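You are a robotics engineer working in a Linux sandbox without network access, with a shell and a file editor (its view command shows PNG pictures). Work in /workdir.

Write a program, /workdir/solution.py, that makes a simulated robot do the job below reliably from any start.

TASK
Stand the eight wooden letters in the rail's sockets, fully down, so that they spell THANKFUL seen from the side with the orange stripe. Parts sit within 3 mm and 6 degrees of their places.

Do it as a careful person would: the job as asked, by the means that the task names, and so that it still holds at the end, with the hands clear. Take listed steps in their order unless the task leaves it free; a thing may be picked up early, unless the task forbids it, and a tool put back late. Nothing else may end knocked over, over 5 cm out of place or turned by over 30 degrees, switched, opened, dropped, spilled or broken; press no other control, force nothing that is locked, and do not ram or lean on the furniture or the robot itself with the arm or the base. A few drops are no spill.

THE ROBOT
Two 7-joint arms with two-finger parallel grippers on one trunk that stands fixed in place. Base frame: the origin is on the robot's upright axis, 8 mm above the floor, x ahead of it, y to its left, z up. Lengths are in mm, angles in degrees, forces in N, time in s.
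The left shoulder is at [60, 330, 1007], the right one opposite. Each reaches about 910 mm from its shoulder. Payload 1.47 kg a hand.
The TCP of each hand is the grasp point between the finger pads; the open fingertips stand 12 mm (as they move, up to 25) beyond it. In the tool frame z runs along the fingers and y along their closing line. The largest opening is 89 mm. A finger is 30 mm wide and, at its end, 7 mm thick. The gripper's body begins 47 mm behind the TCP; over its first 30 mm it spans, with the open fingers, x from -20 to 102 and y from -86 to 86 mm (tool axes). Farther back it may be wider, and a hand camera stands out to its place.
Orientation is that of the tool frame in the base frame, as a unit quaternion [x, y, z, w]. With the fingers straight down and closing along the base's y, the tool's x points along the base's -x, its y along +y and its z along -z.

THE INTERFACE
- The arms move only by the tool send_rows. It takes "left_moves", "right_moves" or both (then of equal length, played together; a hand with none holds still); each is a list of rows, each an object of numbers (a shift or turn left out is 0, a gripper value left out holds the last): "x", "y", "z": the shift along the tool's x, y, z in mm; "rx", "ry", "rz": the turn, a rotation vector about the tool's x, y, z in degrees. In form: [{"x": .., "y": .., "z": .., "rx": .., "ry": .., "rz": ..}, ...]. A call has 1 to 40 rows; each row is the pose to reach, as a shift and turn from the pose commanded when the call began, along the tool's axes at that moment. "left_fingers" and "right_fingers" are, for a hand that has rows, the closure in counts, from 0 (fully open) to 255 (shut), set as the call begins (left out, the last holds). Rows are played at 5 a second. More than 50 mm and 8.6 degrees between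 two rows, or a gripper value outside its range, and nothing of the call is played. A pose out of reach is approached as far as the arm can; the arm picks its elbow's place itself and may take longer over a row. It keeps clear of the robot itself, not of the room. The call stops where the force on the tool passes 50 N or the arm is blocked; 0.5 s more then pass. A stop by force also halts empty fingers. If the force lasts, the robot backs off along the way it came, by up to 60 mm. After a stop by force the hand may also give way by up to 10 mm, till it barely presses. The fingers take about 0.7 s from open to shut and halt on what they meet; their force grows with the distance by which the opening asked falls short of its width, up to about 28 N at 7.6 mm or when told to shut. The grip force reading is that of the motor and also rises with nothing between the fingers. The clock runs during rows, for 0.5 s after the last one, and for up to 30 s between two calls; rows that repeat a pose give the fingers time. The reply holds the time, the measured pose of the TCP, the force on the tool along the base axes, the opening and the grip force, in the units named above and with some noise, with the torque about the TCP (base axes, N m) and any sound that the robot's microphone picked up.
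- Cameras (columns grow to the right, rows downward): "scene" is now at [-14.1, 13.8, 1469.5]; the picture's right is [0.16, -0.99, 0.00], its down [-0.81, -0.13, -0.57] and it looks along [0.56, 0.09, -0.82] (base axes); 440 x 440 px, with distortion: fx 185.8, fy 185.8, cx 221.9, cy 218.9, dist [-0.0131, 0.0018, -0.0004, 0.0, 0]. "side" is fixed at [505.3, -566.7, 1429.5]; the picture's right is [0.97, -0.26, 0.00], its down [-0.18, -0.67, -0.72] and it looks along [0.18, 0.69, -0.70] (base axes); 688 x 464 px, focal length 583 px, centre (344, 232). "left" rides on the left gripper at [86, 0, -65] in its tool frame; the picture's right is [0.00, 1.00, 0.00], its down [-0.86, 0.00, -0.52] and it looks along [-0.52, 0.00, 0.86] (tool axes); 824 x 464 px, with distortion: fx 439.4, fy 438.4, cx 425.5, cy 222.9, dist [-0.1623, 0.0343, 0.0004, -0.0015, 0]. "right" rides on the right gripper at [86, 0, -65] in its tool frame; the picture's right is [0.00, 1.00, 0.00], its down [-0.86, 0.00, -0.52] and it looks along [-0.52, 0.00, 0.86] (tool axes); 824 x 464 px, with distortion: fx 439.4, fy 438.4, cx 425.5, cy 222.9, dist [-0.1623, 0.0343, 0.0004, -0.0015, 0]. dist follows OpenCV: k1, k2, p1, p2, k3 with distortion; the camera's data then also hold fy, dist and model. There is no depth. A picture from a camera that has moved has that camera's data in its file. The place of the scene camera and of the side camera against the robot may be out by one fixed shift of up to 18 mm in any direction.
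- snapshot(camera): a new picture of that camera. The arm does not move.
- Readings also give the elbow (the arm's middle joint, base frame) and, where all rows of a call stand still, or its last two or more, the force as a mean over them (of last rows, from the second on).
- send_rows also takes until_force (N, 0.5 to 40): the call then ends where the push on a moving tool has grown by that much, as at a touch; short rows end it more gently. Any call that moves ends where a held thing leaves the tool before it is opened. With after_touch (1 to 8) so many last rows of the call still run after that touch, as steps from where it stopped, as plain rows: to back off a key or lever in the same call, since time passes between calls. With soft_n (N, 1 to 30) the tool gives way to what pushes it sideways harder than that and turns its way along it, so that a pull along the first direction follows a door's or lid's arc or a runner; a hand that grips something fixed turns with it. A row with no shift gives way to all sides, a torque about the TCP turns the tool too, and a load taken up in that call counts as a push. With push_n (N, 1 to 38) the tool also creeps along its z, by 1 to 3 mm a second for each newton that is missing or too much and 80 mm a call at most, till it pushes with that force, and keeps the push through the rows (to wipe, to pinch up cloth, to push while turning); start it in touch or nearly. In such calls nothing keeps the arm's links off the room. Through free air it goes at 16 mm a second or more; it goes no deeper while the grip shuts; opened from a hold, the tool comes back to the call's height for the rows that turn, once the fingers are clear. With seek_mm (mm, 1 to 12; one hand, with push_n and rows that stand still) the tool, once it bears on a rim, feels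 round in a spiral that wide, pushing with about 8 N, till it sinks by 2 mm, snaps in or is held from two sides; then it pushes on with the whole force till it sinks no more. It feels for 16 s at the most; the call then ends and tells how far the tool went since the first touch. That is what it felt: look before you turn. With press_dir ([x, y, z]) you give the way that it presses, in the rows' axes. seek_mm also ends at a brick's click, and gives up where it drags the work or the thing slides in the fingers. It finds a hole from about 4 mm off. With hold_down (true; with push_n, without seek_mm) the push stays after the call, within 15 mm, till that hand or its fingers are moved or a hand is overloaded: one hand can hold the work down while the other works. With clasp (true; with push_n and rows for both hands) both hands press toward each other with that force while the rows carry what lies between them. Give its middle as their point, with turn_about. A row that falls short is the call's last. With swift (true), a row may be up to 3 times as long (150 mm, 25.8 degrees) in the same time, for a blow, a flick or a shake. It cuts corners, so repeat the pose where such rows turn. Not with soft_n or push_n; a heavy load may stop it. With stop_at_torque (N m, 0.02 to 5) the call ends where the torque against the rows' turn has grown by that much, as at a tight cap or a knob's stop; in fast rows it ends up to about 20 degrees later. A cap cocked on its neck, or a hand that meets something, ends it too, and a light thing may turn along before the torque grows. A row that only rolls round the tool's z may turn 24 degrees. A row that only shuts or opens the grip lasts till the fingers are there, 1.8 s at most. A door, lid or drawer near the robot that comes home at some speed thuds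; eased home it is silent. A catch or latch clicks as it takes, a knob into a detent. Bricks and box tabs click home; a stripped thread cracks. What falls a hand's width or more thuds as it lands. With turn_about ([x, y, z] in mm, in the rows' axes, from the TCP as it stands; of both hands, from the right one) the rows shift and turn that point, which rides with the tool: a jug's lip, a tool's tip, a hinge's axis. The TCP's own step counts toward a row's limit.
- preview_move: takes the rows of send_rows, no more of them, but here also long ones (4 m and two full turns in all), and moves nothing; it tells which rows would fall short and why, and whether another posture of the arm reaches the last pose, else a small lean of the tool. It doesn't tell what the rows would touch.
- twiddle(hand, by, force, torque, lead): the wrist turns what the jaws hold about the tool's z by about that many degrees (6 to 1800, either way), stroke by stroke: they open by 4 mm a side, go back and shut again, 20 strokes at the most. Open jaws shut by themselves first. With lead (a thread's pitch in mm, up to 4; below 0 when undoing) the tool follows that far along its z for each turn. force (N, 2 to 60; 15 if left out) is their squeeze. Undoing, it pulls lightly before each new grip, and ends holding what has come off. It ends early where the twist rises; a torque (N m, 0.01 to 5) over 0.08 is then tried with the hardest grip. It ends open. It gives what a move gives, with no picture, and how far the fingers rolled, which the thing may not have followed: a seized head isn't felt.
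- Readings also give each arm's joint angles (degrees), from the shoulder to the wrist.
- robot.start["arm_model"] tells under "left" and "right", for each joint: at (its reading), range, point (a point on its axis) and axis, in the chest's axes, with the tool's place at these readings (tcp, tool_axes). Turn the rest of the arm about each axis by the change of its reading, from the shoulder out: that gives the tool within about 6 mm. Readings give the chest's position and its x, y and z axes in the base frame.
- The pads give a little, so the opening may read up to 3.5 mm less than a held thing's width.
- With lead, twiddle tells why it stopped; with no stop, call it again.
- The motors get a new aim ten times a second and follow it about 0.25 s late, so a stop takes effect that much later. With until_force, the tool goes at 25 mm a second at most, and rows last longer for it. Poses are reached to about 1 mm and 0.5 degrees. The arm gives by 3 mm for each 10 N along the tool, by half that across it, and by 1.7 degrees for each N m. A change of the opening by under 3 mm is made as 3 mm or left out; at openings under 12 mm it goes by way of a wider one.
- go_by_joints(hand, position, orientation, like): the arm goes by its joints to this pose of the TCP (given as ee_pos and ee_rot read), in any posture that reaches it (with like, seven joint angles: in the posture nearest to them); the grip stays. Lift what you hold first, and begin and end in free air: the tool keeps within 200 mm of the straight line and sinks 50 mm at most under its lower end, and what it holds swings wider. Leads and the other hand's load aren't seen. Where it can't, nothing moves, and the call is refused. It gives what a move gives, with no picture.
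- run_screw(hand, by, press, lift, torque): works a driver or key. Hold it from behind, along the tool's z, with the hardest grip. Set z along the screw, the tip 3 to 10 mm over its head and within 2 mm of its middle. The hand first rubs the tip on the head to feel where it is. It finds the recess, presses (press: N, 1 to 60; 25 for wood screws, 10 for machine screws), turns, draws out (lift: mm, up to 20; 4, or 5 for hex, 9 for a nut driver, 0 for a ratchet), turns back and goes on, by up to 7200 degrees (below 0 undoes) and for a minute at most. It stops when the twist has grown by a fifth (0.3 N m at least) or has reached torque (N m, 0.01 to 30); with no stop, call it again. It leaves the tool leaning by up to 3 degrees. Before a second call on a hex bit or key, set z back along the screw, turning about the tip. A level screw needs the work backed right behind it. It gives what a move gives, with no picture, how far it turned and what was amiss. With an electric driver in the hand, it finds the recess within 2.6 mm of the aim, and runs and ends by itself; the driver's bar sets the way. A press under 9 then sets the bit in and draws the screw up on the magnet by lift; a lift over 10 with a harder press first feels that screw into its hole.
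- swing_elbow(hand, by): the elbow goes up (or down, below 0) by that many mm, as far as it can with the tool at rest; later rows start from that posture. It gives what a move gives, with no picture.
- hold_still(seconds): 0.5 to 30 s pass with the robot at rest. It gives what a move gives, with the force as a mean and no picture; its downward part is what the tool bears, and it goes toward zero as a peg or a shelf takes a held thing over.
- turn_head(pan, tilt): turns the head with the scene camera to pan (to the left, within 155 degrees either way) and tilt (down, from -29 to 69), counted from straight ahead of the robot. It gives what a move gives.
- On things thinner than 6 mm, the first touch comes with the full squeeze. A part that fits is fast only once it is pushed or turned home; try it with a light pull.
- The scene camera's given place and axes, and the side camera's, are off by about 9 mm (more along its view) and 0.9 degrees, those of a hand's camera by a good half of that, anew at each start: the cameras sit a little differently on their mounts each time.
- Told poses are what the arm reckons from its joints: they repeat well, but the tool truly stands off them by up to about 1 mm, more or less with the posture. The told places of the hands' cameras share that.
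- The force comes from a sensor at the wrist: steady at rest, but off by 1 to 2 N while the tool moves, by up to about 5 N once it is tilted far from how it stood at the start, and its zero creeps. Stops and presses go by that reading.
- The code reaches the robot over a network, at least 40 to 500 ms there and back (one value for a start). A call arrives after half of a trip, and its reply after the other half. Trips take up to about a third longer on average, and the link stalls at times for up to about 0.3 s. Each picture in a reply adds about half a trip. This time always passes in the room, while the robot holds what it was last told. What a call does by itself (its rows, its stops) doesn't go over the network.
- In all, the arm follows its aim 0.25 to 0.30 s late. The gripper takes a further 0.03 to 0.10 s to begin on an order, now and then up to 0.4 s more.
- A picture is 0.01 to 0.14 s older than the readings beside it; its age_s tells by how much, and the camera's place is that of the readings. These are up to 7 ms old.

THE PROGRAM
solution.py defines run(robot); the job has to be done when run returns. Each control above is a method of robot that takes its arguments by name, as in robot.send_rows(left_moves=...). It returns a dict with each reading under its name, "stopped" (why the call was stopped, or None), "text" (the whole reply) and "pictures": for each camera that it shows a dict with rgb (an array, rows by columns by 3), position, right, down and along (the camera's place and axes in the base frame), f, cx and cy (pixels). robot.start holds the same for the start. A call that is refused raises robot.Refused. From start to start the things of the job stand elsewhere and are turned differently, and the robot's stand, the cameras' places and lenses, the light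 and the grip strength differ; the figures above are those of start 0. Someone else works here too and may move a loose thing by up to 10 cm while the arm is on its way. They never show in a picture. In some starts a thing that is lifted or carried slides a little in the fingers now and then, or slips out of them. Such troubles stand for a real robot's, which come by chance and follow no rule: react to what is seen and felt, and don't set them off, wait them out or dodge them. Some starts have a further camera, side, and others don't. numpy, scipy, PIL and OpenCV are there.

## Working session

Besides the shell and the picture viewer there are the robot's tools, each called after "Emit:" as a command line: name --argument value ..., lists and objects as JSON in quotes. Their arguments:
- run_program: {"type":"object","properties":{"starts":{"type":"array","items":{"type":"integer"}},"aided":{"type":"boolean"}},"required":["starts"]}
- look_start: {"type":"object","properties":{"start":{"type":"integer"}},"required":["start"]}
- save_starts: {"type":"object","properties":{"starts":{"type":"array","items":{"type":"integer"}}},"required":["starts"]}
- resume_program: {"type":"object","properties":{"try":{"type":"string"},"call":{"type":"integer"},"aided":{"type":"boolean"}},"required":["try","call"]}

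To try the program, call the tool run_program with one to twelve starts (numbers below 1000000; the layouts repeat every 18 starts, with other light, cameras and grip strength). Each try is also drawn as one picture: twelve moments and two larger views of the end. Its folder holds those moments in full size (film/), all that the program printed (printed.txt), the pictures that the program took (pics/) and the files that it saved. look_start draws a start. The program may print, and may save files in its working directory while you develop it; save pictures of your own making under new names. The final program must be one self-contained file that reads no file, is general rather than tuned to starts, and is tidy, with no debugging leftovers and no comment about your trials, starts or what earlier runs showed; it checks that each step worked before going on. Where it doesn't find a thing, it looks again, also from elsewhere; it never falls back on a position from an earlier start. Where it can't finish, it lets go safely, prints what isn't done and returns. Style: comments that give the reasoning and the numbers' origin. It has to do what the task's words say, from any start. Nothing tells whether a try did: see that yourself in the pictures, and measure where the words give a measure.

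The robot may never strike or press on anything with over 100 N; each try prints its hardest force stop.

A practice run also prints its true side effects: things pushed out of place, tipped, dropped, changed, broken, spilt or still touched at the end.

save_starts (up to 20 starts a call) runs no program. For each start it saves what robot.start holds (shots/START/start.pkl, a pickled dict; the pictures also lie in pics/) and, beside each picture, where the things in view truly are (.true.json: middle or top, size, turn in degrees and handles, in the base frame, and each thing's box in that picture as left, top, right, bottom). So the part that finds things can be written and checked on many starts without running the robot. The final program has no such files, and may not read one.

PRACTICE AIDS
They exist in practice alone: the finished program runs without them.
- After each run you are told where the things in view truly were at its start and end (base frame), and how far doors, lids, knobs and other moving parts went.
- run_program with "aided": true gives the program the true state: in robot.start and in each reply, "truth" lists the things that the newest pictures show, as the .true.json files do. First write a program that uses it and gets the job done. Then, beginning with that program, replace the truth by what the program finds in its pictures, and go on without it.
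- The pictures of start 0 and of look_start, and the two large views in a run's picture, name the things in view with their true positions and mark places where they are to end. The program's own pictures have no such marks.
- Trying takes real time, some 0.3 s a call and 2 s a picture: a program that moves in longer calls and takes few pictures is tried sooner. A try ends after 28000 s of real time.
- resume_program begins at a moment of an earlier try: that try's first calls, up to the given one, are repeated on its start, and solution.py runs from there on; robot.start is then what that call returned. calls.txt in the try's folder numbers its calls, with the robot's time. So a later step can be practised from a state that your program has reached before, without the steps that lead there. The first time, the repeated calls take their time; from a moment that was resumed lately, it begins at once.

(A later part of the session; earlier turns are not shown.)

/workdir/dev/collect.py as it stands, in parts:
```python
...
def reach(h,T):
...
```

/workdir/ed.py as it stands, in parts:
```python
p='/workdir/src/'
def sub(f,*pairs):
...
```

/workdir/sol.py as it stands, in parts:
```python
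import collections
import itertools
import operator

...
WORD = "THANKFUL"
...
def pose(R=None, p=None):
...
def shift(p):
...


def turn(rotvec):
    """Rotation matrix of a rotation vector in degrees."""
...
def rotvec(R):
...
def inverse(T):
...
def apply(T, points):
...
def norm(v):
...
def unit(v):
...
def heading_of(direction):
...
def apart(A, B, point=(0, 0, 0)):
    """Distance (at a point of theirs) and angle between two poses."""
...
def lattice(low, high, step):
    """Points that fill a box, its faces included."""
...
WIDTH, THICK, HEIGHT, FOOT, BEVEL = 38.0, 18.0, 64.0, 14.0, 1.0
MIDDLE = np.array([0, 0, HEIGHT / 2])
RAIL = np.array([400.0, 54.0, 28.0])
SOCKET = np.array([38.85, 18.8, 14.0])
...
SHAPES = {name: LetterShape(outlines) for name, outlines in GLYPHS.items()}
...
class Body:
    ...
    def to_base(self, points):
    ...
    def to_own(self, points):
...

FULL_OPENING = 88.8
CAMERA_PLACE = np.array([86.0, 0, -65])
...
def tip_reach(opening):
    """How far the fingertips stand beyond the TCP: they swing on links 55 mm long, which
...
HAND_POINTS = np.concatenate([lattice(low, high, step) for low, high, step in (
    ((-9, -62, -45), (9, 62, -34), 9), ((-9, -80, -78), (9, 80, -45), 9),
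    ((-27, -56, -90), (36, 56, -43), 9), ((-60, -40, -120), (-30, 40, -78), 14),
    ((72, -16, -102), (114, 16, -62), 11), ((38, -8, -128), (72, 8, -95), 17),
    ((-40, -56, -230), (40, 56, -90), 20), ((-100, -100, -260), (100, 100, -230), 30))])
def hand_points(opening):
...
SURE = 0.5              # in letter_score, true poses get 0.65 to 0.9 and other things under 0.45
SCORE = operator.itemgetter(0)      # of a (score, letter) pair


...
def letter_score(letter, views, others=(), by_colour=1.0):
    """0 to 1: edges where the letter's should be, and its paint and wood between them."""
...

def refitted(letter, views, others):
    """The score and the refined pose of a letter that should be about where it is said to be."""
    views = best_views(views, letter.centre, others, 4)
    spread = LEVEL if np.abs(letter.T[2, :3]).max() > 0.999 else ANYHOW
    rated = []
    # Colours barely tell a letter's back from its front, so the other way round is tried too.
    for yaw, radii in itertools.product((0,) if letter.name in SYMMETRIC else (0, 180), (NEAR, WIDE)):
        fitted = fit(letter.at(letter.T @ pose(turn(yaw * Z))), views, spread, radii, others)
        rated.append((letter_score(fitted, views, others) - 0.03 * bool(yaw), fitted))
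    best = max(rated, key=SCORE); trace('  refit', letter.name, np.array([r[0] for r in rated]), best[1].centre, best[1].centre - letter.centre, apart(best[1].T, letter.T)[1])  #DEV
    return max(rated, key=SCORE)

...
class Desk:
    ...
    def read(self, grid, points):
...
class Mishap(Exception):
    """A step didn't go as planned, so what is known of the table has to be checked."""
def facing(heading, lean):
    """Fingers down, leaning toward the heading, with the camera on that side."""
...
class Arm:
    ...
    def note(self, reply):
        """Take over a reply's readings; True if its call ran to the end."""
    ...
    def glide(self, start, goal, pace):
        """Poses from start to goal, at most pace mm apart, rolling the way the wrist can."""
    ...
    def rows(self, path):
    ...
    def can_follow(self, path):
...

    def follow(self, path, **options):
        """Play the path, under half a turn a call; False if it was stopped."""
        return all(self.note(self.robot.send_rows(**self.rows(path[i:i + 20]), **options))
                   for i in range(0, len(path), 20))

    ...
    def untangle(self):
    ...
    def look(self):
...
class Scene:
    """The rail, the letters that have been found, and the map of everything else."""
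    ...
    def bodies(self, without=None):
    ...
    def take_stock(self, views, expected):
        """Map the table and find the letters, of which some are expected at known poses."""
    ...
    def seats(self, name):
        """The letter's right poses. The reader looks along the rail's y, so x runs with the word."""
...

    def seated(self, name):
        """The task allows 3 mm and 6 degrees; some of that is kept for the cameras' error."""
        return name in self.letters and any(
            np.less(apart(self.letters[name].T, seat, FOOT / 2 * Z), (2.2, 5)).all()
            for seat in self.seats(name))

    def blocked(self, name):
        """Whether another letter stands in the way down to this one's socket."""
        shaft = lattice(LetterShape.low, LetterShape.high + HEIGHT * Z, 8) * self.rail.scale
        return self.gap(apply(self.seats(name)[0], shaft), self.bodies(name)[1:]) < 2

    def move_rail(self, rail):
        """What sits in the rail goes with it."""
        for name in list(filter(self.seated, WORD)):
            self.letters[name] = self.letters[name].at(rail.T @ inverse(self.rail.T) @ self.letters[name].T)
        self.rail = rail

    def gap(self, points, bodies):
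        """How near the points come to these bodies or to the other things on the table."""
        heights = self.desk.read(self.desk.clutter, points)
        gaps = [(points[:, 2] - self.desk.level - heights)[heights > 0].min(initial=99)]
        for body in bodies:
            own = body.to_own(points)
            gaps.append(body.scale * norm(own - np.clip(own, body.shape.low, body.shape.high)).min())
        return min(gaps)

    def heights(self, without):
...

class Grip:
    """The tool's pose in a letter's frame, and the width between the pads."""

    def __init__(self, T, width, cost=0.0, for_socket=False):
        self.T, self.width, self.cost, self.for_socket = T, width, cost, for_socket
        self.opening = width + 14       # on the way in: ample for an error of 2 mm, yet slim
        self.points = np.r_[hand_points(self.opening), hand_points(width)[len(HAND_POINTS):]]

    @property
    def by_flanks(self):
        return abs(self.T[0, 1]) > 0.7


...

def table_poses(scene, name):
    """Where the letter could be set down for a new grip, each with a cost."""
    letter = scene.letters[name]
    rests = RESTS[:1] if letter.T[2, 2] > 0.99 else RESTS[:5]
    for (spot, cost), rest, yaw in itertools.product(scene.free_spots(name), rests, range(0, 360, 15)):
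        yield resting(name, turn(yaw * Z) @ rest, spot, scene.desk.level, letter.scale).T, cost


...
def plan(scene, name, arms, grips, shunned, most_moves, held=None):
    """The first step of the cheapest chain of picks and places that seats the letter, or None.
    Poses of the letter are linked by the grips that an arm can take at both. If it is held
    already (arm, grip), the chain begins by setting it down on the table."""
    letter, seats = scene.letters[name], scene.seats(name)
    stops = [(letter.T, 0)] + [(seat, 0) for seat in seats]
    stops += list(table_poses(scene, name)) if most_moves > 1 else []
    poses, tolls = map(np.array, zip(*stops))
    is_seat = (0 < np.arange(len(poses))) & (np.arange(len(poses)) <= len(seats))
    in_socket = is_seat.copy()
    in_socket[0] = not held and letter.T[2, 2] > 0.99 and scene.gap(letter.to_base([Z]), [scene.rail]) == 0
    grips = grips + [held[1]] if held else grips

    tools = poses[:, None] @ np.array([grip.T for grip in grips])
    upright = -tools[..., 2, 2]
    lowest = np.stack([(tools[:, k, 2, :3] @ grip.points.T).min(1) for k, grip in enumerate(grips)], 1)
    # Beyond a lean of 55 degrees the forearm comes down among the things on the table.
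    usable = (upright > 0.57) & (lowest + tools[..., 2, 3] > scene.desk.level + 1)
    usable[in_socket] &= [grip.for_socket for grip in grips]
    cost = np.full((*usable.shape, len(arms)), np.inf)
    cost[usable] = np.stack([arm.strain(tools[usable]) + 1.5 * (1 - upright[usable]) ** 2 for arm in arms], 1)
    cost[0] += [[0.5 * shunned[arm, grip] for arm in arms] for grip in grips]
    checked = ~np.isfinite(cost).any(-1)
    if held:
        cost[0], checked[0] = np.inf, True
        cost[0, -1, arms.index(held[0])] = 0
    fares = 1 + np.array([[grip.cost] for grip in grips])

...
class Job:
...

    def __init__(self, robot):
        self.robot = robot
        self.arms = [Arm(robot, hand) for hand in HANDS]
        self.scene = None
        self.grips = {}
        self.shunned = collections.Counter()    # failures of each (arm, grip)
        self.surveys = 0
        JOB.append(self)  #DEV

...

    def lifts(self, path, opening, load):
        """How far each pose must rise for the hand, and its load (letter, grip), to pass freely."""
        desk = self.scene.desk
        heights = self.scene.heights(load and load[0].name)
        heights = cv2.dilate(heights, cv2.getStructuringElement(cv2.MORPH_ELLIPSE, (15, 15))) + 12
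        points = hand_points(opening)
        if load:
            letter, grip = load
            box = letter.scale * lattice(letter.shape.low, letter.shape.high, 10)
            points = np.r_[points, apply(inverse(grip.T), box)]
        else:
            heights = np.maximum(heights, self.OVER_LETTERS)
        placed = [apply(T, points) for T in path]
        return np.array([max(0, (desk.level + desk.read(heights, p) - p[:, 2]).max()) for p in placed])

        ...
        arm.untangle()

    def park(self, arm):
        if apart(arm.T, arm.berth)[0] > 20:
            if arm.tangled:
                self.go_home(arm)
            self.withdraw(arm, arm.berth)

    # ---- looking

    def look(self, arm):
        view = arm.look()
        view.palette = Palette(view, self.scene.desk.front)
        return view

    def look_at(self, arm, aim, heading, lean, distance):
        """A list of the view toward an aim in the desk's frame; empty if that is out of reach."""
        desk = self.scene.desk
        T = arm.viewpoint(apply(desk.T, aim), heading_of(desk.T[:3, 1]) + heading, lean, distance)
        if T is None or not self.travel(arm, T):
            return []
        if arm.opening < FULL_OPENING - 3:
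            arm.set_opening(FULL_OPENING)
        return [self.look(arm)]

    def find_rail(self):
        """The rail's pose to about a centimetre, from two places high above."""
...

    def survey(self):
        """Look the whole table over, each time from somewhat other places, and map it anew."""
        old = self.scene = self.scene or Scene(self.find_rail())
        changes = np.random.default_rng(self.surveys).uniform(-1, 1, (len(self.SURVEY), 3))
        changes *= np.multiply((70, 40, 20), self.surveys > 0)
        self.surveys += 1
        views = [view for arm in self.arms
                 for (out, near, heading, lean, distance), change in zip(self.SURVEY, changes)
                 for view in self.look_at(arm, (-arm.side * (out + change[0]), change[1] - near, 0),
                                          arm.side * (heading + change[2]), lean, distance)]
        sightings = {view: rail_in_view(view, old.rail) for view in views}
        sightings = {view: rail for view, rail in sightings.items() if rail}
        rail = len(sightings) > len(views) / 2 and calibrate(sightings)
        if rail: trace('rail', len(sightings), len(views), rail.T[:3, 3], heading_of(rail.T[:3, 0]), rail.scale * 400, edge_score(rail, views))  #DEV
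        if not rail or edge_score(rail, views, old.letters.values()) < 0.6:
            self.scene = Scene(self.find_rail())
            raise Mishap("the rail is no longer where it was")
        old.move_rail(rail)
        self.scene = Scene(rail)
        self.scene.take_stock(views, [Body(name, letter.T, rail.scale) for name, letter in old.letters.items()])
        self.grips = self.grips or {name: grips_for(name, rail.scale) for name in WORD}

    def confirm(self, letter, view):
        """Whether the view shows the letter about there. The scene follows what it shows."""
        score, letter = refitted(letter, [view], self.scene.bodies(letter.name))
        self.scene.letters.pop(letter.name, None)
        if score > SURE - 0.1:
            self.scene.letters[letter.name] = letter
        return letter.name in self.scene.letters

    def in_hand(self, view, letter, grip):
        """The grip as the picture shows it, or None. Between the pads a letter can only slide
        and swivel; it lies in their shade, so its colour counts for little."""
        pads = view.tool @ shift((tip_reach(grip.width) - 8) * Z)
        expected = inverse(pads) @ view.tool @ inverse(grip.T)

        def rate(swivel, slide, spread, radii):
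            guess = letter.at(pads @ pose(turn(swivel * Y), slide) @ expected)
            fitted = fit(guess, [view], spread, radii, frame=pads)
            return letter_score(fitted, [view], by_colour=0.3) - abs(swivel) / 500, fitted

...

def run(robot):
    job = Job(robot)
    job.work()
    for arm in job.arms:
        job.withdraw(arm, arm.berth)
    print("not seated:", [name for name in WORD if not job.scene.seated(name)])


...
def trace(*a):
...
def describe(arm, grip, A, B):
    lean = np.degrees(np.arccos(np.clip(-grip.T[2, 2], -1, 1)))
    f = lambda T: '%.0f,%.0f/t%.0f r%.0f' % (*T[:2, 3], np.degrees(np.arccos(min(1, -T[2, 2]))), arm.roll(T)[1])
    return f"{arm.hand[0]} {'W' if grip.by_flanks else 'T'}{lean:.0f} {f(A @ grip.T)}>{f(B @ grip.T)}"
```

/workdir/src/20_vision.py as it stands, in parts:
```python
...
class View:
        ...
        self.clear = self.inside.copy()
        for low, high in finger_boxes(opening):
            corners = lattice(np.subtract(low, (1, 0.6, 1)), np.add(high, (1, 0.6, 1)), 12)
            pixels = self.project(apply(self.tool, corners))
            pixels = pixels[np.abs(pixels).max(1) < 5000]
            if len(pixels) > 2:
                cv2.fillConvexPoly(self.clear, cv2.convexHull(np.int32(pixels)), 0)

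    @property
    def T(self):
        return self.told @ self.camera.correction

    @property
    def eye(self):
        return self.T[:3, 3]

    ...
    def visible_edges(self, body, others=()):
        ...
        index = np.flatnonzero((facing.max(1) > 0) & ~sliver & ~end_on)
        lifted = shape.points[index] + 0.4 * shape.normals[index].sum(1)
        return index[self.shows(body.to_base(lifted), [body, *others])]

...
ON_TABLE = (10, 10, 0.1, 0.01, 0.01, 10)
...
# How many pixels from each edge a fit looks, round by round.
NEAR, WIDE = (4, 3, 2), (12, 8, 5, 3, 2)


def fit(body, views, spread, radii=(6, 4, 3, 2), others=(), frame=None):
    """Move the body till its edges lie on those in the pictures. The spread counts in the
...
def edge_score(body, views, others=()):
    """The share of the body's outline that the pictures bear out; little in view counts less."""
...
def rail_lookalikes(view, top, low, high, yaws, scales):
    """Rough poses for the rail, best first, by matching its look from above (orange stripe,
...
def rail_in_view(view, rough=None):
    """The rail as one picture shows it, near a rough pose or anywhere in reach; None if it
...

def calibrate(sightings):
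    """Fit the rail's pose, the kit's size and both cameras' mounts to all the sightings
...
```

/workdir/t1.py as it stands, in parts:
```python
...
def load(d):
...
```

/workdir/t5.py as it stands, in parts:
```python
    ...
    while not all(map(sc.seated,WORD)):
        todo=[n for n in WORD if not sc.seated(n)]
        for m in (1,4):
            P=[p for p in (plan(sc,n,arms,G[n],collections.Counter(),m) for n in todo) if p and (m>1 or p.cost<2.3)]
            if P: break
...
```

View /workdir/v/a.png

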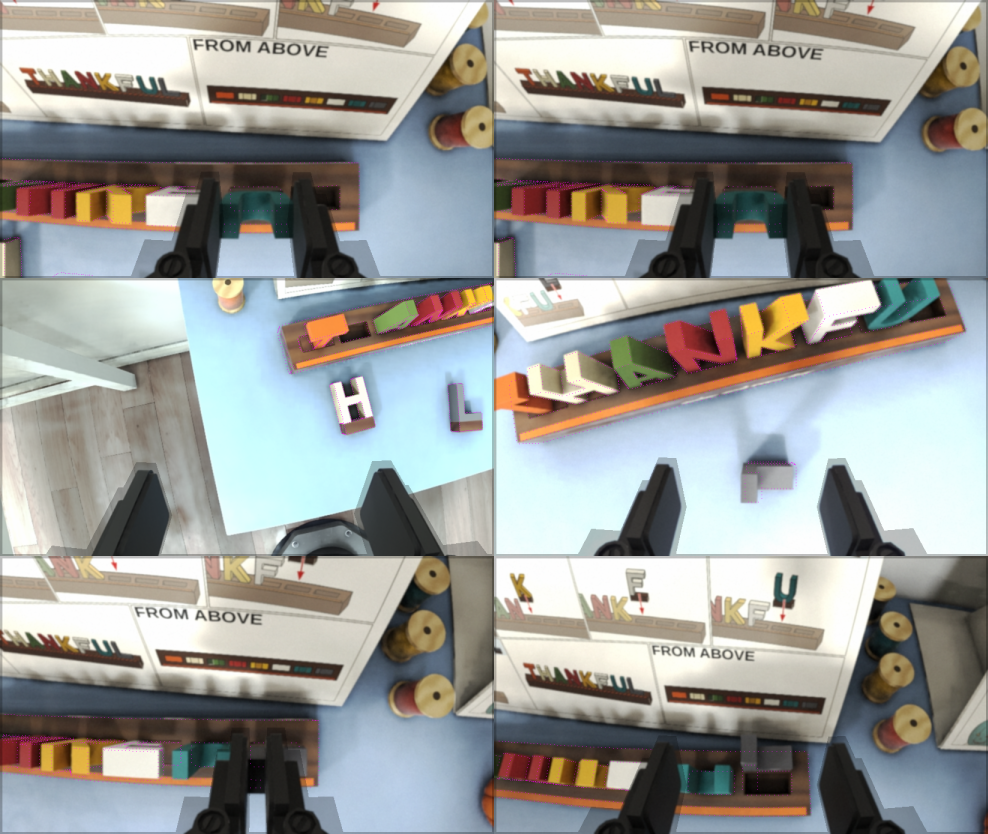

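```bash
cd /workdir && python3 - <<'E'
from ed import *
sub('10_shapes.py','''    @property
    def centre(self):''','''    def distance(self, points):
        """From the points to the box round the body."""
        own = self.to_own(points)
        return self.scale * norm(own - np.clip(own, self.shape.low, self.shape.high))

    @property
    def centre(self):''')
sub('20_vision.py','''        lifted = shape.points[index] +''','''        for other in others:        # a foot flush in its socket leaves no edge
            index = index[other.distance(body.to_base(shape.points[index])) > 1.5]
        lifted = shape.points[index] +''',
'''def calibrate(sightings):''','''def rail_again(old, views, letters):
    """The rail, once its size and height are known, even if it has been shifted; or None."""
    def rated(rail):
        rail = fit(rail, views, ON_TABLE, WIDE, letters)
        riders = [letter.at(rail.T @ inverse(old.T) @ letter.T) for letter in letters]
        return edge_score(rail, views, riders), rail

    fits = [rated(old)]
    if fits[0][0] < 0.78:
        place, yaws = old.T[:2, 3], heading_of(old.T[:3, 0]) + np.arange(-45, 46, 2.5)
        for view in views:
            starts = rail_lookalikes(view, old.to_base(RAIL[2] * Z)[2], place - 150, place + 150, yaws, [old.scale])
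            fits += map(rated, itertools.islice(starts, 2))
        best = max(fits, key=SCORE)[1]
        fits += [rated(best.at(best.T @ shift(x * X))) for x in range(-100, 101, 10)]
    score, rail = max(fits, key=SCORE)
    trace('rail again', fits[0][0], score, rail.T[:3, 3], heading_of(rail.T[:3, 0]))  #DEV
    return rail if score > 0.55 else None


def calibrate(sightings):''',"NEAR, WIDE = (4, 3, 2), (12, 8, 5, 3, 2)\n","NEAR, WIDE = (4, 3, 2), (12, 8, 5, 3, 2)\nSCORE = operator.itemgetter(0)      # of a (score, body) pair\n")
sub('30_letters.py',"SCORE = operator.itemgetter(0)      # of a (score, letter) pair\n","","def refitted(letter, views, others):","def refitted(letter, views, others, by_colour=1.0):",
"letter_score(fitted, views, others) - 0.03","letter_score(fitted, views, others, by_colour) - 0.05")
between('60_plan.py','    def seated(','    def blocked','''    def nearest_seat(self, letter):
        return min(self.seats(letter.name), key=lambda seat: apart(seat, letter.T)[1])

    def seated(self, name):
        """The socket holds a foot to half a millimetre, so at this depth and about this place
        the letter can only be in it. Of the 3 mm allowed, one is kept for the cameras' error."""
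        if name not in self.letters:
            return False
        error = inverse(self.nearest_seat(self.letters[name])) @ self.letters[name].T
        return error[2, 3] < 2 and norm(error[:3, 3]) < 5 and norm(rotvec(error)) < 6

''')
sub('60_plan.py','''        gaps = [(points[:, 2] - self.desk.level - heights)[heights > 0].min(initial=99)]
        for body in bodies:
            own = body.to_own(points)
            gaps.append(body.scale * norm(own - np.clip(own, body.shape.low, body.shape.high)).min())
        return min(gaps)
''','''        over_clutter = (points[:, 2] - self.desk.level - heights)[heights > 0].min(initial=np.inf)
        return min([over_clutter] + [body.distance(points).min() for body in bodies])
''','''        for name in list(filter(self.seated, WORD)):
            self.letters[name] = self.letters[name].at(rail.T @ inverse(self.rail.T) @ self.letters[name].T)
        self.rail = rail
''','''        for letter in self.riders():
            self.letters[letter.name] = letter.at(rail.T @ inverse(self.rail.T) @ self.nearest_seat(letter))
        self.rail = rail
''','''    def blocked''','''    def riders(self):
        return [self.letters[name] for name in WORD if self.seated(name)]

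    def blocked''')
between('60_plan.py','class Grip:','def table_poses','''# Where a grip can put a letter: on the table, also in a socket with room round it, or in any.
TABLE, FREE_SOCKET, ANY_SOCKET = range(3)
SHALLOW = 10        # how far the pads reach down the flanks in a grip for any socket


class Grip:
    """The tool's pose in a letter's frame, and the width between the pads."""

    def __init__(self, T, width, cost, use):
        self.T, self.width, self.cost, self.use = T, width, cost, use
        self.by_flanks = abs(T[0, 1]) > 0.7
        self.opening = width + 14       # on the way in: ample for an error of 2 mm, yet slim
        self.points = np.r_[hand_points(self.opening), hand_points(width)[len(HAND_POINTS):]]

    def at(self, T):
        return Grip(T, self.width, self.cost, self.use)


def grip_table(scale):
    """Each grip as: the axis that it leans along, its lean, the camera's side (1 up, -1 down),
    where the fingertips end (along that axis, height), its cost and its use.
    Costs express risk; one more pick and place costs 1."""
    top, face = HEIGHT * scale, THICK / 2 * scale
    for lean in (0, 10, 18, 25, 31, 36, 45, 54, 70, 90, 105, 120, 135):
        sin, cos = np.sin(np.radians(lean)), np.cos(np.radians(lean))
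        if lean <= 36:
            # The more the hand leans, the more the camera looks at the letter's head alone.
            blind = (max(lean - 15, 0) / 25) ** 2
            # By the faces is the firmest hold, and its pads pass before and behind the neighbours.
            yield X, lean, 1, (13 * sin, top - 22), blind, ANY_SOCKET
            # Only by the flanks can the hand lean forward to reach a far socket.
            yield Y, lean, 1, (10 * sin, top - 18), 0.1 + blind / 3, FREE_SOCKET
            yield Y, lean, 1, (16 * cos - 7, FOOT * scale + 2 + 16 * sin), 0.2 + blind / 3, FREE_SOCKET
            yield Y, lean, 1, (4, top - SHALLOW + 13 * sin / cos), 0.5 + blind / 3, ANY_SOCKET
        if 0 < lean <= 25:
            yield X, lean, -1, (13 * sin, top - 22), 0.0, TABLE
            yield Y, lean, -1, (10 * sin, top - 18), 0.1, TABLE
        if lean >= 36:
            # For letters that lie: the pad's leading corner stays 3 to 5 mm off the table.
            for camera, height in itertools.product((1, -1), (top - 14, 15)):
                yield X, lean, camera, (2 * face - 4 - 16 * abs(cos), height), 0.1, TABLE
                yield Y, lean, camera, (face - 3 - 16 * abs(cos), height), 0.15, TABLE


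def grips_for(name, scale):
    grips, outline = [], scale * SHAPES[name].points
    for (axis, lean, camera, (offset, height), cost, use), sign in itertools.product(grip_table(scale), (1, -1)):
        R = facing(heading_of(sign * axis), lean) @ np.diag([camera, camera, 1])
        tips = pose(R, sign * offset * axis + height * Z)
        x, y, z = apply(inverse(tips), outline).T
        between = (np.abs(x) < 15) & (z < 0)
        if between.sum() < 12 or z.min() < -62:     # too little to hold, or against the palm
            continue
        low, high = y[between].min(), y[between].max()
        # What bears on a point or a short line, like the A's slopes, may swivel.
        bearing = min((between & (z > -38) & (np.abs(y - end) < 0.3)).sum() for end in (low, high))
        if bearing:
            hidden = high - low < 15                # fingers this close leave nothing to see
            T = tips @ shift((0, (low + high) / 2, -tip_reach(high - low)))
            grips.append(Grip(T, high - low, cost + 0.5 / np.sqrt(bearing) + hidden, use))
    return grips


def crowding(scene, letter, grip, in_socket):
    """The cost of holding the letter so at its pose: infinite where the hand doesn't fit."""
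    points = grip.points
    if in_socket and grip.use == ANY_SOCKET:        # such pads are laid out to spare the neighbours
        points = points[points[:, 2] < -10]
    gap = scene.gap(apply(letter.T @ grip.T, points), scene.bodies(letter.name))
    return np.inf if gap < 1.5 else 0.6 * max(1 - gap / 12, 0) ** 2


''')
sub('60_plan.py',"    usable[in_socket] &= [grip.for_socket for grip in grips]\n","    usable[is_seat] &= [grip.use != TABLE for grip in grips]\n",
"scene.gap(letter.to_base([Z]), [scene.rail]) == 0","scene.rail.distance(letter.to_base(2 * Z)) == 0")
between('50_arm.py','    def follow','    @property\n    def tangled','''    def follow(self, path, opening=None, **options):
        """Play the path, under half a turn a call; False if it was stopped."""
        if opening is not None:
            options[self.hand + "_fingers"] = int(np.clip(round(255 * (1 - opening / FULL_OPENING)), 0, 255))
        return all(self.note(self.robot.send_rows(**self.rows(path[i:i + 20]), **options))
                   for i in range(0, len(path), 20))

    def move(self, goal, pace=20, opening=None):
        return self.follow(self.glide(self.T, goal, pace) + [goal], opening)

    def feel(self, goal, pace, force=4):
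        """Go toward the goal till the push grows by this force; True if it met something.
        The reading is off by up to 2 N on the move, and the rail slides at a few N."""
        return not self.follow(self.glide(self.T, goal, pace) + [goal], until_force=force)

    def home_in(self, goal, point):
        """A move ends up to 1 mm off; repeat it till this point of the tool is plumb over its aim."""
        for _ in range(4):
            if norm((apply(self.T, point) - apply(goal, point))[:2]) > 0.35:
                self.move(goal, 5)

    def set_opening(self, opening):
        """The fingers may begin half a second late, and take 0.7 s for their whole stroke."""
        self.follow([self.T] * 3, opening)

''')
between('70_job.py','    def survey(','\n\ndef run(','''    def survey(self):
        """Look the whole table over, each time from somewhat other places, and map it anew."""
        old = self.scene = self.scene or Scene(self.find_rail())
        changes = np.random.default_rng(self.surveys).uniform(-1, 1, (len(self.SURVEY), 3))
        changes *= np.multiply((60, 35, 15), self.surveys > 0)
        self.surveys += 1
        views = [view for arm in sorted(self.arms, key=lambda arm: arm.parked)
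                 for (out, near, heading, lean, distance), change in zip(self.SURVEY, changes)
                 for view in self.look_at(arm, (-arm.side * (out + change[0]), change[1] - near, 0),
                                          arm.side * (heading + change[2]), lean, distance)]
        rail = rail_again(old.rail, views, old.riders()) if self.grips else self.measure_kit(views)
        if not rail:
            raise Mishap("the rail doesn't show")
        old.move_rail(rail)
        self.scene = Scene(rail)
        self.scene.take_stock(views, list(old.letters.values()))

    def measure_kit(self, views):
        """Calibrate on the rail while it is empty, and lay out the grips for its size."""
        sightings = {view: rail_in_view(view, self.scene.rail) for view in views}
        sightings = {view: rail for view, rail in sightings.items() if rail}
        rail = len(sightings) >= 5 and calibrate(sightings)
        if rail: trace('rail', len(sightings), len(views), rail.T[:3, 3], heading_of(rail.T[:3, 0]), rail.scale * 400, edge_score(rail, views))  #DEV
        if not rail or edge_score(rail, views) < 0.68:      # a true fit gets 0.8 or more
            self.scene = Scene(self.find_rail())
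            return None
        self.grips = {name: grips_for(name, rail.scale) for name in WORD}
        return rail

    def confirm(self, letter, view):
        """The letter's pose by a close view, which the scene takes over."""
        score, letter = refitted(letter, [view], self.scene.bodies(letter.name), self.BY_COLOUR)
        if score < SURE - 0.05:
            raise Mishap(f"the {letter.name} isn't where it should be")
        self.scene.letters[letter.name] = letter
        return letter

    def track_rail(self, view, others):
        """Follow the loose rail; gives its shift since it was last seen, or None if it is gone."""
        rail = fit(self.scene.rail, [view], ON_TABLE, WIDE, others)
        trace('  rail', edge_score(rail, [view], others), (rail.T - self.scene.rail.T)[:3, 3], apart(rail.T, self.scene.rail.T)[1])  #DEV
        if edge_score(rail, [view], others) < 0.5:
            return None
        change = rail.T @ inverse(self.scene.rail.T)
        self.scene.move_rail(rail)
        return change

    def check_grip(self, view):
        """Correct the grip by the picture. Between the pads a letter can only slide and swivel;
        the farther it seems to have gone, the more plainly that has to show."""
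        letter, grip = self.load
        pads = view.tool @ shift((tip_reach(grip.width) - 8) * Z)
        expected = view.tool @ inverse(grip.T)

        def rate(swivel, slide, spread, radii):
            guess = letter.at(pads @ pose(turn(swivel * Y), slide) @ inverse(pads) @ expected)
            fitted = fit(guess, [view], spread, radii, frame=pads)
            doubt = min(sum(apart(fitted.T, expected, MIDDLE)) / 120, 0.15)
            return letter_score(fitted, [view], by_colour=self.BY_COLOUR) - doubt, fitted

        score, held = rate(0, 0 * Z, (1, 0.7, 1, 0.5, 0.5, 0.5), (6, 4, 3, 2))
        swivels = (0, -8, 8) + (-18, 18, -30, 30, -45, 45, -60, 60, -80, 80) * bool(score < SURE)
        slipped = max((rate(swivel, slide, (4, 0.7, 4, 0.5, 6, 0.5), (24, 16) + WIDE)
                       for swivel in swivels for slide in (0 * Z, 8 * Z, 6 * X, -6 * X)), key=SCORE)
        if slipped[0] > max(score + 0.04, SURE - 0.08):
            held = slipped[1]
        d = inverse(pads) @ held.T @ inverse(expected) @ pads; trace('  in hand', letter.name, score, slipped[0], d[:3, 3], rotvec(d))  #DEV
        self.load = letter, grip.at(inverse(held.T) @ view.tool)
        return held

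    # ---- handling

    def approach(self, step):
        """Go over the letter, in a posture from which the whole step is in reach."""
        arm, grip, letter = step.arm, step.grip, self.scene.letters[step.name]
        taking, leaving = letter.T @ grip.T, step.goal @ grip.T
        for afresh in (False, True):
            if afresh:
                self.go_home(arm)
            if self.travel(arm, taking) and arm.can_follow(self.route(arm, taking, leaving)):
                return True
        return False

    def pick(self, step):
        """Take the letter; False, with nothing touched, if the plan has to be made anew."""
        arm, grip, name = step.arm, step.grip, step.name
        planned = self.scene.letters[name]
        if not self.approach(step):
            return False
        letter = self.confirm(planned, self.look(arm))
        if max(apart(letter.T, planned.T, MIDDLE)) > 6:
            return False
        goal = letter.T @ grip.T
        way_in = unit(Z - goal[2, 1] * goal[:3, 1])     # from above, but parallel to the pads
        above = shift(way_in * (arm.T[2, 3] - goal[2, 3]) / way_in[2]) @ goal
        arm.move(above, opening=grip.opening)
        if arm.feel(goal, 4):
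            if apart(arm.T, goal)[0] > 4:
                raise Mishap(f"the fingers met something on their way to the {name}")
            arm.move(shift(4 * Z) @ arm.T)      # they touched the table, and lengthen as they shut
        arm.set_opening(0)
        if abs(arm.opening - grip.width) > 4.5:
            raise Mishap(f"the fingers didn't close on the {name} as they should")
        self.load = letter, grip
        return True

    def bring(self, arm, goal):
        """Carry the letter as near above this pose as is free, and see how it sits in the hand."""
        if not self.travel(arm, goal @ self.load[1].T):
            raise Mishap(f"the {self.load[0].name}'s place is out of reach")
        view = self.look(arm)
        return view, self.check_grip(view)

    def tool_for(self, arm, goal, in_socket):
        """The tool's pose that has the held letter at the goal, even if it has slid."""
        letter, grip = self.load
        tool = goal @ grip.T
        lowest = apply(tool, grip.points)[:, 2].min() - self.scene.desk.level
        if (arm.opening < 5 or tool[2, 2] > -0.5 or lowest < -4
                or self.scene.gap(apply(tool, HAND_POINTS), self.scene.bodies(letter.name)) <= 0):
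            raise Mishap(f"the {letter.name} has slipped")
        return tool

    def let_go(self, arm, margin):
        arm.set_opening(arm.opening + margin)
        self.load = None

    def look_back(self, arm):
        arm.move(self.raised(shift(30 * Z) @ arm.T), 10)
        arm.follow([arm.T], self.WIDE_OPEN)
        return self.look(arm)

    def set_down(self, arm, goal):
        """Lower the held letter till the table bears it."""
        letter = self.load[0]
        self.bring(arm, goal)
        tool = self.tool_for(arm, goal, False)
        self.travel(arm, tool)
        if not arm.feel(shift(6 * Z) @ tool, 4):
            arm.feel(shift(-6 * Z) @ tool, 1.5, 3)
        trace('  set down', letter.name, (arm.T - tool)[:3, 3])  #DEV
        if arm.T[2, 3] - tool[2, 3] > 12:
            raise Mishap(f"something is in the way where the {letter.name} should be set down")
        self.let_go(arm, 12)
        self.scene.letters[letter.name] = letter.at(goal)
        self.confirm(letter.at(goal), self.look_back(arm))

    def enter_socket(self, arm, goal, spare):
        """Lower the held letter into its socket, to within `spare` of the floor. Gives the
        socket's pose as last seen, and whether the foot went in."""
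        scene, (letter, grip) = self.scene, self.load
        # From a little short of the socket the camera sees it free, and the foot against the
        # table. With both in one picture, the errors of camera and arm cancel.
        back = -40 * scene.desk.T[:3, 1] - (not grip.by_flanks) * 30 * (goal @ grip.T)[:3, 0] * (1, 1, 0)
        view, held = self.bring(arm, shift(back + 26 * Z) @ goal)
        change = self.track_rail(view, scene.bodies(letter.name)[1:] + [held])
        if change is None:
            raise Mishap("the rail isn't where it was")
        goal = change @ goal
        tool, sole = self.tool_for(arm, goal, True), inverse(self.load[1].T)[:3, 3]
        depth = SOCKET[2] * letter.scale
        if not self.travel(arm, tool) or arm.feel(shift((depth + 4) * Z) @ tool, 4):
            trace('  met something', (arm.T - tool)[:3, 3])  #DEV
            return goal, False
        # Play and bevel forgive 1.4 mm. Beyond that, try beside it, most of all where it can swivel.
        across = tool[:3, 1]
        for a, b in ((0, 0), (1.8, 0), (-1.8, 0), (0, 1.6), (0, -1.6), (3.6, 0), (-3.6, 0)):
            aim = shift(a * np.cross(Z, across) + b * across) @ tool
            arm.home_in(shift((depth + 3) * Z) @ aim, sole)
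            arm.feel(shift((spare or -5) * Z) @ aim, 1.5)
            trace('  peck', letter.name, a, b, (arm.T - aim)[:3, 3])  #DEV
            if arm.opening < 5:
                raise Mishap(f"the {letter.name} slipped out of the fingers")
            if arm.T[2, 3] - tool[2, 3] < depth - 2.5:
                return goal, True
        return goal, False

    def press_home(self, arm, letter, grip):
        """Push on the letter's head with the fingertips; gives how far it then stands proud."""
        opening = max(grip.width - 14, 0)
        corner = (-14, 0, tip_reach(opening))
        head = apply(letter.T, (grip.T[0, 3], 0, HEIGHT * letter.scale))
        tool = shift(head - apply(arm.T, corner)) @ arm.T
        arm.move(shift(14 * Z) @ arm.T, 10)
        arm.move(shift(18 * Z) @ tool, 10, opening)
        arm.feel(shift(-6 * Z) @ tool, 2)
        return arm.T[2, 3] - tool[2, 3]

    def seat(self, arm, goal):
        letter, grip = self.load
        # Only the last 3 mm of a finger fit the 9 mm between two letters. By then the socket
        # guides the foot, so the letter is let go there and pressed home afterwards.
        spare = SHALLOW - 3 if grip.by_flanks and grip.use == ANY_SOCKET else 0
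        goal, entered = self.enter_socket(arm, goal, spare)
        if not entered:
            goal, entered = self.enter_socket(arm, goal, spare)
        if not entered:
            raise Mishap(f"the {letter.name} didn't find its socket")
        proud = (arm.T @ inverse(self.load[1].T) - goal)[2, 3]
        self.let_go(arm, 4 if spare else 10)
        letter = self.scene.letters[letter.name] = letter.at(goal)
        if proud > 2:
            proud = self.press_home(arm, letter, grip)
            trace('  pressed', proud)  #DEV
        view = self.look_back(arm)
        self.track_rail(view, self.scene.bodies()[1:])
        letter = self.scene.letters[letter.name]
        # From above, touch tells the depth better than the picture does.
        if max(apart(self.confirm(letter, view).T, letter.T, MIDDLE)) < 4.5 and abs(proud) < 2:
            self.scene.letters[letter.name] = letter

    def carry_out(self, step):
        self.shunned[step.arm, step.grip] += 1      # till it has worked
        if self.pick(step):
            (self.seat if step.into_socket else self.set_down)(step.arm, step.goal)
            self.shunned[step.arm, step.grip] -= 1

    def free_hand(self, step):
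        """After a mishap: put down what the hand still holds, and lift it clear."""
        arm = step.arm
        arm.follow([arm.T] * 2)         # emptied fingers take a moment to shut
        if self.load and arm.opening > 5:
            origin = self.load[0].T @ step.grip.T
            aside = plan(self.scene, step.name, self.arms, self.grips[step.name], self.shunned, 6,
                         (arm, self.load[1]))
            if aside:
                with contextlib.suppress(Mishap):
                    self.set_down(arm, aside.goal)
            if self.load:               # however it hangs, there was room where it came from
                with contextlib.suppress(Mishap):
                    self.travel(arm, shift(30 * Z) @ origin)
                arm.feel(shift((origin[2, 3] - arm.T[2, 3] - 25) * Z) @ arm.T, 3)
        self.load = None
        arm.set_opening(max(step.grip.opening, arm.opening + 6))
        arm.move(self.raised(arm.T), 10)

    def next_step(self):
        """Easy letters go first, which makes room for turning the others."""
        scene = self.scene
        waiting = [name for name in scene.letters if not scene.seated(name) and not scene.blocked(name)]
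        # The L has a good hold by its flanks only low down, where a seated U would be in the way.
        keen = [name for name in waiting if name != "U" or "L" not in waiting]
        for names, most_moves, limit in ((keen, 1, 2.4), (keen, 5, np.inf), (waiting, 5, np.inf)):
            steps = [plan(scene, name, self.arms, self.grips[name], self.shunned, most_moves) for name in names]
            steps = [step for step in steps if step and step.cost < limit]
            if steps:
                return min(steps, key=lambda step: step.cost)
        return None

    def work(self):
        """The job is done only when a fresh survey shows every letter in its socket."""
        stale = True
        for _ in range(50):
            step = None
            try:
                if stale:
                    if self.surveys > 4: return  #DEV
                    self.survey()
                    if len(self.scene.riders()) == len(WORD):
                        return
                step = self.next_step()
                if step: trace('STEP', step.name, describe(step.arm, step.grip, self.scene.letters[step.name].T, step.goal), step.into_socket)  #DEV
                stale = step is None
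                if step:
                    self.carry_out(step)
            except Mishap as mishap:
                print(f"Looking again: {mishap}.")
                trace('MISHAP', mishap)  #DEV
                stale = True
                if step:
                    self.free_hand(step)
''')
between('70_job.py','    def lifts(','    # ---- looking','''    def lifts(self, path):
        """How far each pose must rise for the hand and its load to pass 12 mm over everything."""
        desk = self.scene.desk
        heights = self.scene.heights(self.load and self.load[0].name)
        heights = cv2.dilate(heights, cv2.getStructuringElement(cv2.MORPH_ELLIPSE, (15, 15))) + 12
        if self.load:
            letter, grip = self.load
            box = letter.scale * lattice(letter.shape.low, letter.shape.high, 10)
            points = np.r_[hand_points(grip.width), apply(inverse(grip.T), box)]
        else:
            points = np.r_[hand_points(self.WIDE_OPEN), hand_points(20)]
            heights = np.maximum(heights, self.OVER_LETTERS)
        placed = [apply(T, points) for T in path]
        return np.array([max(0, (desk.level + desk.read(heights, p) - p[:, 2]).max()) for p in placed])

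    def raised(self, T):
        return shift(self.lifts([T])[0] * Z) @ T

    def route(self, arm, start, goal):
        """Up, across and down. A letter is carried gently and no higher than it has to be."""
        pace = 22 if self.load else 44
        across = [start] + arm.glide(start, goal, pace)
        lifts = self.lifts(across)
        lifts = np.minimum(np.maximum.accumulate(lifts), np.maximum.accumulate(lifts[::-1])[::-1])
        # The arm lags and cuts corners, so each rise comes early and each descent late.
        lifts = ndimage.maximum_filter1d(lifts, 5)
        corners = [start] + [shift(lift * Z) @ T for lift, T in zip(lifts, across)] + [goal]
        return [T for a, b in zip(corners, corners[1:]) for T in arm.glide(a, b, pace + 1)] + [goal]

    def travel(self, arm, goal):
        """Go to the goal, or as near above it as is free; False if it is out of reach."""
        for other in self.arms:
            if other is not arm:
                self.park(other)
        goal = self.raised(goal)
        path = self.route(arm, arm.T, goal)
        reachable = arm.can_follow(path)
        if not self.load and (arm.tangled or not reachable):
            self.go_home(arm)
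            path = self.route(arm, arm.T, goal)
            reachable = arm.can_follow(path)
        if reachable and not arm.follow(path, None if self.load else self.WIDE_OPEN):
            raise Mishap(f"the {arm.hand} arm was stopped on its way")
        return reachable

    def withdraw(self, arm, goal):
        if not arm.follow(self.route(arm, arm.T, goal)):
            raise Mishap(f"the {arm.hand} arm was stopped as it withdrew")

    def go_home(self, arm):
        """A move by the joints swings wide, so it begins only away from the table."""
        if self.scene:
            self.withdraw(arm, arm.home)
        arm.untangle()

    def park(self, arm):
        if not arm.parked:
            if arm.tangled:
                self.go_home(arm)
            self.withdraw(arm, arm.berth)

''')
sub('70_job.py','''        if T is None or not self.travel(arm, T):
            return []
        if arm.opening < FULL_OPENING - 3:
            arm.set_opening(FULL_OPENING)
        return [self.look(arm)]
''','''        return [self.look(arm)] if T is not None and self.travel(arm, T) else []
''',"        self.grips = {}\n","        self.grips = {}\n        self.load = None                        # (letter, grip) while a hand holds one\n",
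"\n    def __init__(self, robot):","    BY_COLOUR = 0.3         # close up, shade and glare spoil the colours, so they count less\n\n    def __init__(self, robot):",
"def tool_for(self, arm, goal, in_socket)","def tool_for(self, arm, goal)","self.tool_for(arm, goal, False)","self.tool_for(arm, goal)","self.tool_for(arm, goal, True)","self.tool_for(arm, goal)")
s=open(p+'70_job.py').read().replace('self.WIDE_OPEN','FULL_OPENING');open(p+'70_job.py','w').write(s)
sub('50_arm.py','''    @property
    def tangled''','''    @property
    def parked(self):
        return apart(self.T, self.berth)[0] < 20

    @property
    def tangled''')
sub('10_shapes.py',"import itertools\n","import contextlib\nimport itertools\n")
sub('90_dev.py',"{lean:.0f} {f(A","{lean:.0f}{'tfa'[grip.use]} {f(A")
E
./build.sh; cp sol.py solution.py; python3 -m pyflakes sol.py 2>/dev/null; sed -i 's/todo=\[n for n in WORD if not sc.seated(n)\]/todo=[n for n in WORD if not sc.seated(n) and (n!="U" or sc.seated("L"))]/; s/\[:5\]/[:6]/; s/p.cost<2.3/p.cost<2.4/' t5.py; python3 t5.py 0 6 11
```

```text
0 14 9 s: F1.5 r W31f | N1.5 l W25f | A1.6 l T25a | K2.0 l W31a | T2.6 r T10a 708,-250/t10 r21>662,-66/t10 r-41 | T1.2 l T18a | H4.4 l W90t 660,166/t0 r29>667,185/t0 r-92 | H3.0 l W54t 664,171/t36 r-77>638,155/t54 r64 | H1.2 l T18a | L5.2 r W105t 649,12/t15 r-31>649,-3/t15 r50 | L3.9 l W54t 654,17/t36 r90>679,-14/t54 r39 | L2.0 r W31f | U3.3 l T10a 680,302/t10 r-3>661,151/t10 r-30 | U1.9 r W31a
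6 13 7 s: N1.2 l T18a | A1.5 l T18a | T1.9 l W0a  | K1.9 l W18a | F3.0 r T10a 687,-219/t10 r64>696,-160/t10 r-48 | F1.8 r W25a | H4.3 l W105t 605,176/t15 r59>623,177/t15 r-81 | H2.8 l W54t 623,157/t36 r-61>606,205/t54 r-47 | H1.1 l T10a | L5.2 l W105t 615,91/t15 r1>624,-33/t15 r-30 | L3.6 r W54t 634,-51/t36 r-73>620,-72/t54 r8 | L1.9 r W25f | U2.4 l W36a
11 14 11 s: F1.2 r W18f | K1.7 r T25a | A1.8 r W25f | T2.9 r T18a 621,-315/t18 r-59>638,137/t18 r7 | T1.3 l W25f | N3.2 l T10a 679,67/t10 r-22>645,111/t10 r99 | N1.8 r W25a | L4.4 r W90t 627,-137/t0 r-21>644,-195/t0 r-73 | L3.0 r W54t 651,-207/t36 r-60>636,-199/t54 r-60 | L1.3 r T10a | U1.3 r T18a | H4.9 r W105t 636,-2/t15 r-35>629,67/t15 r27 | H3.5 l W54t 639,85/t36 r70>669,79/t54 r-11 | H1.8 l W25a
```

Emit:
run_program --starts '[18,5]'

```text
start 18: the program ran to its end; ended at 755 s after 424 calls; force stops 0; side effects: none; picture: runs/010_start18/film.png
truly, at the start (base frame, mm): letter rail middle [782.0, 63.0, 741.0], turned -76.0 degrees; wooden letter middle [710.0, -249.0, 758.0], turned -153.0 degrees; wooden letter middle [675.0, 170.0, 736.0], turned -76.0 degrees; wooden letter middle [695.0, -150.0, 758.0], turned 132.0 degrees; wooden letter middle [610.0, 241.0, 758.0], turned 10.0 degrees; wooden letter middle [652.0, 72.0, 758.0], turned -55.0 degrees; wooden letter middle [727.0, -63.0, 758.0], turned -18.0 degrees; wooden letter middle [682.0, 302.0, 758.0], turned 175.0 degrees; wooden letter middle [671.0, 13.0, 736.0], turned -88.0 degrees; small wooden pumpkin middle [734.0, -342.0, 742.0], turned -115.0 degrees
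truly, at the end (base frame, mm): letter rail middle [783.0, 63.0, 741.0], turned -76.0 degrees; wooden letter middle [746.0, 215.0, 771.0], turned 105.0 degrees; wooden letter middle [756.0, 172.0, 771.0], turned -76.0 degrees; wooden letter middle [767.0, 128.0, 771.0], turned 104.0 degrees; wooden letter middle [778.0, 85.0, 771.0], turned -77.0 degrees; wooden letter middle [789.0, 41.0, 771.0], turned -76.0 degrees; wooden letter middle [799.0, -2.0, 771.0], turned -76.0 degrees; wooden letter middle [810.0, -45.0, 771.0], turned 104.0 degrees; wooden letter middle [821.0, -89.0, 771.0], turned -76.0 degrees; wooden leaf middle [540.0, 751.0, 754.0], turned 40.0 degrees; small wooden pumpkin middle [734.0, -342.0, 742.0], turned -115.0 degrees; wooden leaf middle [607.0, 748.0, 754.0], turned 120.0 degrees
not seated: []

start 5: the program ran to its end; ended at 911 s after 448 calls; force stops 0; side effects: word u on the floor; picture: runs/010_start5/film.png
truly, at the start (base frame, mm): letter rail middle [737.0, -136.0, 746.0], turned 84.0 degrees; wooden letter middle [569.0, -213.0, 765.0], turned -154.0 degrees; wooden letter middle [661.0, -2.0, 741.0], turned -118.0 degrees; wooden letter middle [602.0, -274.0, 765.0], turned 117.0 degrees; wooden letter middle [683.0, 72.0, 765.0], turned -128.0 degrees; wooden letter middle [592.0, 140.0, 765.0], turned 18.0 degrees; wooden letter middle [594.0, -364.0, 765.0], turned -69.0 degrees; wooden letter middle [716.0, 168.0, 765.0], turned -125.0 degrees; wooden letter middle [646.0, -150.0, 741.0], turned -105.0 degrees; small wooden pumpkin middle [576.0, -466.0, 748.0], turned -132.0 degrees; large wooden pumpkin middle [674.0, -488.0, 754.0], turned -42.0 degrees
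truly, at the end (base frame, mm): letter rail middle [736.0, -136.0, 746.0], turned 84.0 degrees; wooden letter middle [717.0, -307.0, 780.0], turned -96.0 degrees; wooden letter middle [722.0, -259.0, 780.0], turned -96.0 degrees; wooden letter middle [728.0, -209.0, 780.0], turned -96.0 degrees; wooden letter middle [733.0, -160.0, 780.0], turned 85.0 degrees; wooden letter middle [739.0, -111.0, 780.0], turned 84.0 degrees; wooden letter middle [744.0, -62.0, 780.0], turned 83.0 degrees; wooden letter middle [736.0, 491.0, 16.0], turned 71.0 degrees; wooden letter middle [755.0, 36.0, 780.0], turned 84.0 degrees; small wooden pumpkin middle [576.0, -466.0, 748.0], turned -132.0 degrees; large wooden pumpkin middle [674.0, -488.0, 754.0], turned -42.0 degrees; concrete plinth middle [636.0, -625.0, 822.0], turned -97.0 degrees; leaf topper middle [541.0, -741.0, 735.0], turned -67.0 degrees; rinse jar middle [627.0, 757.0, 799.0], turned -7.0 degrees; wooden leaf middle [722.0, 634.0, 758.0], turned 23.0 degrees
Looking again: the left arm was stopped on its way.
not seated: ['U']
```

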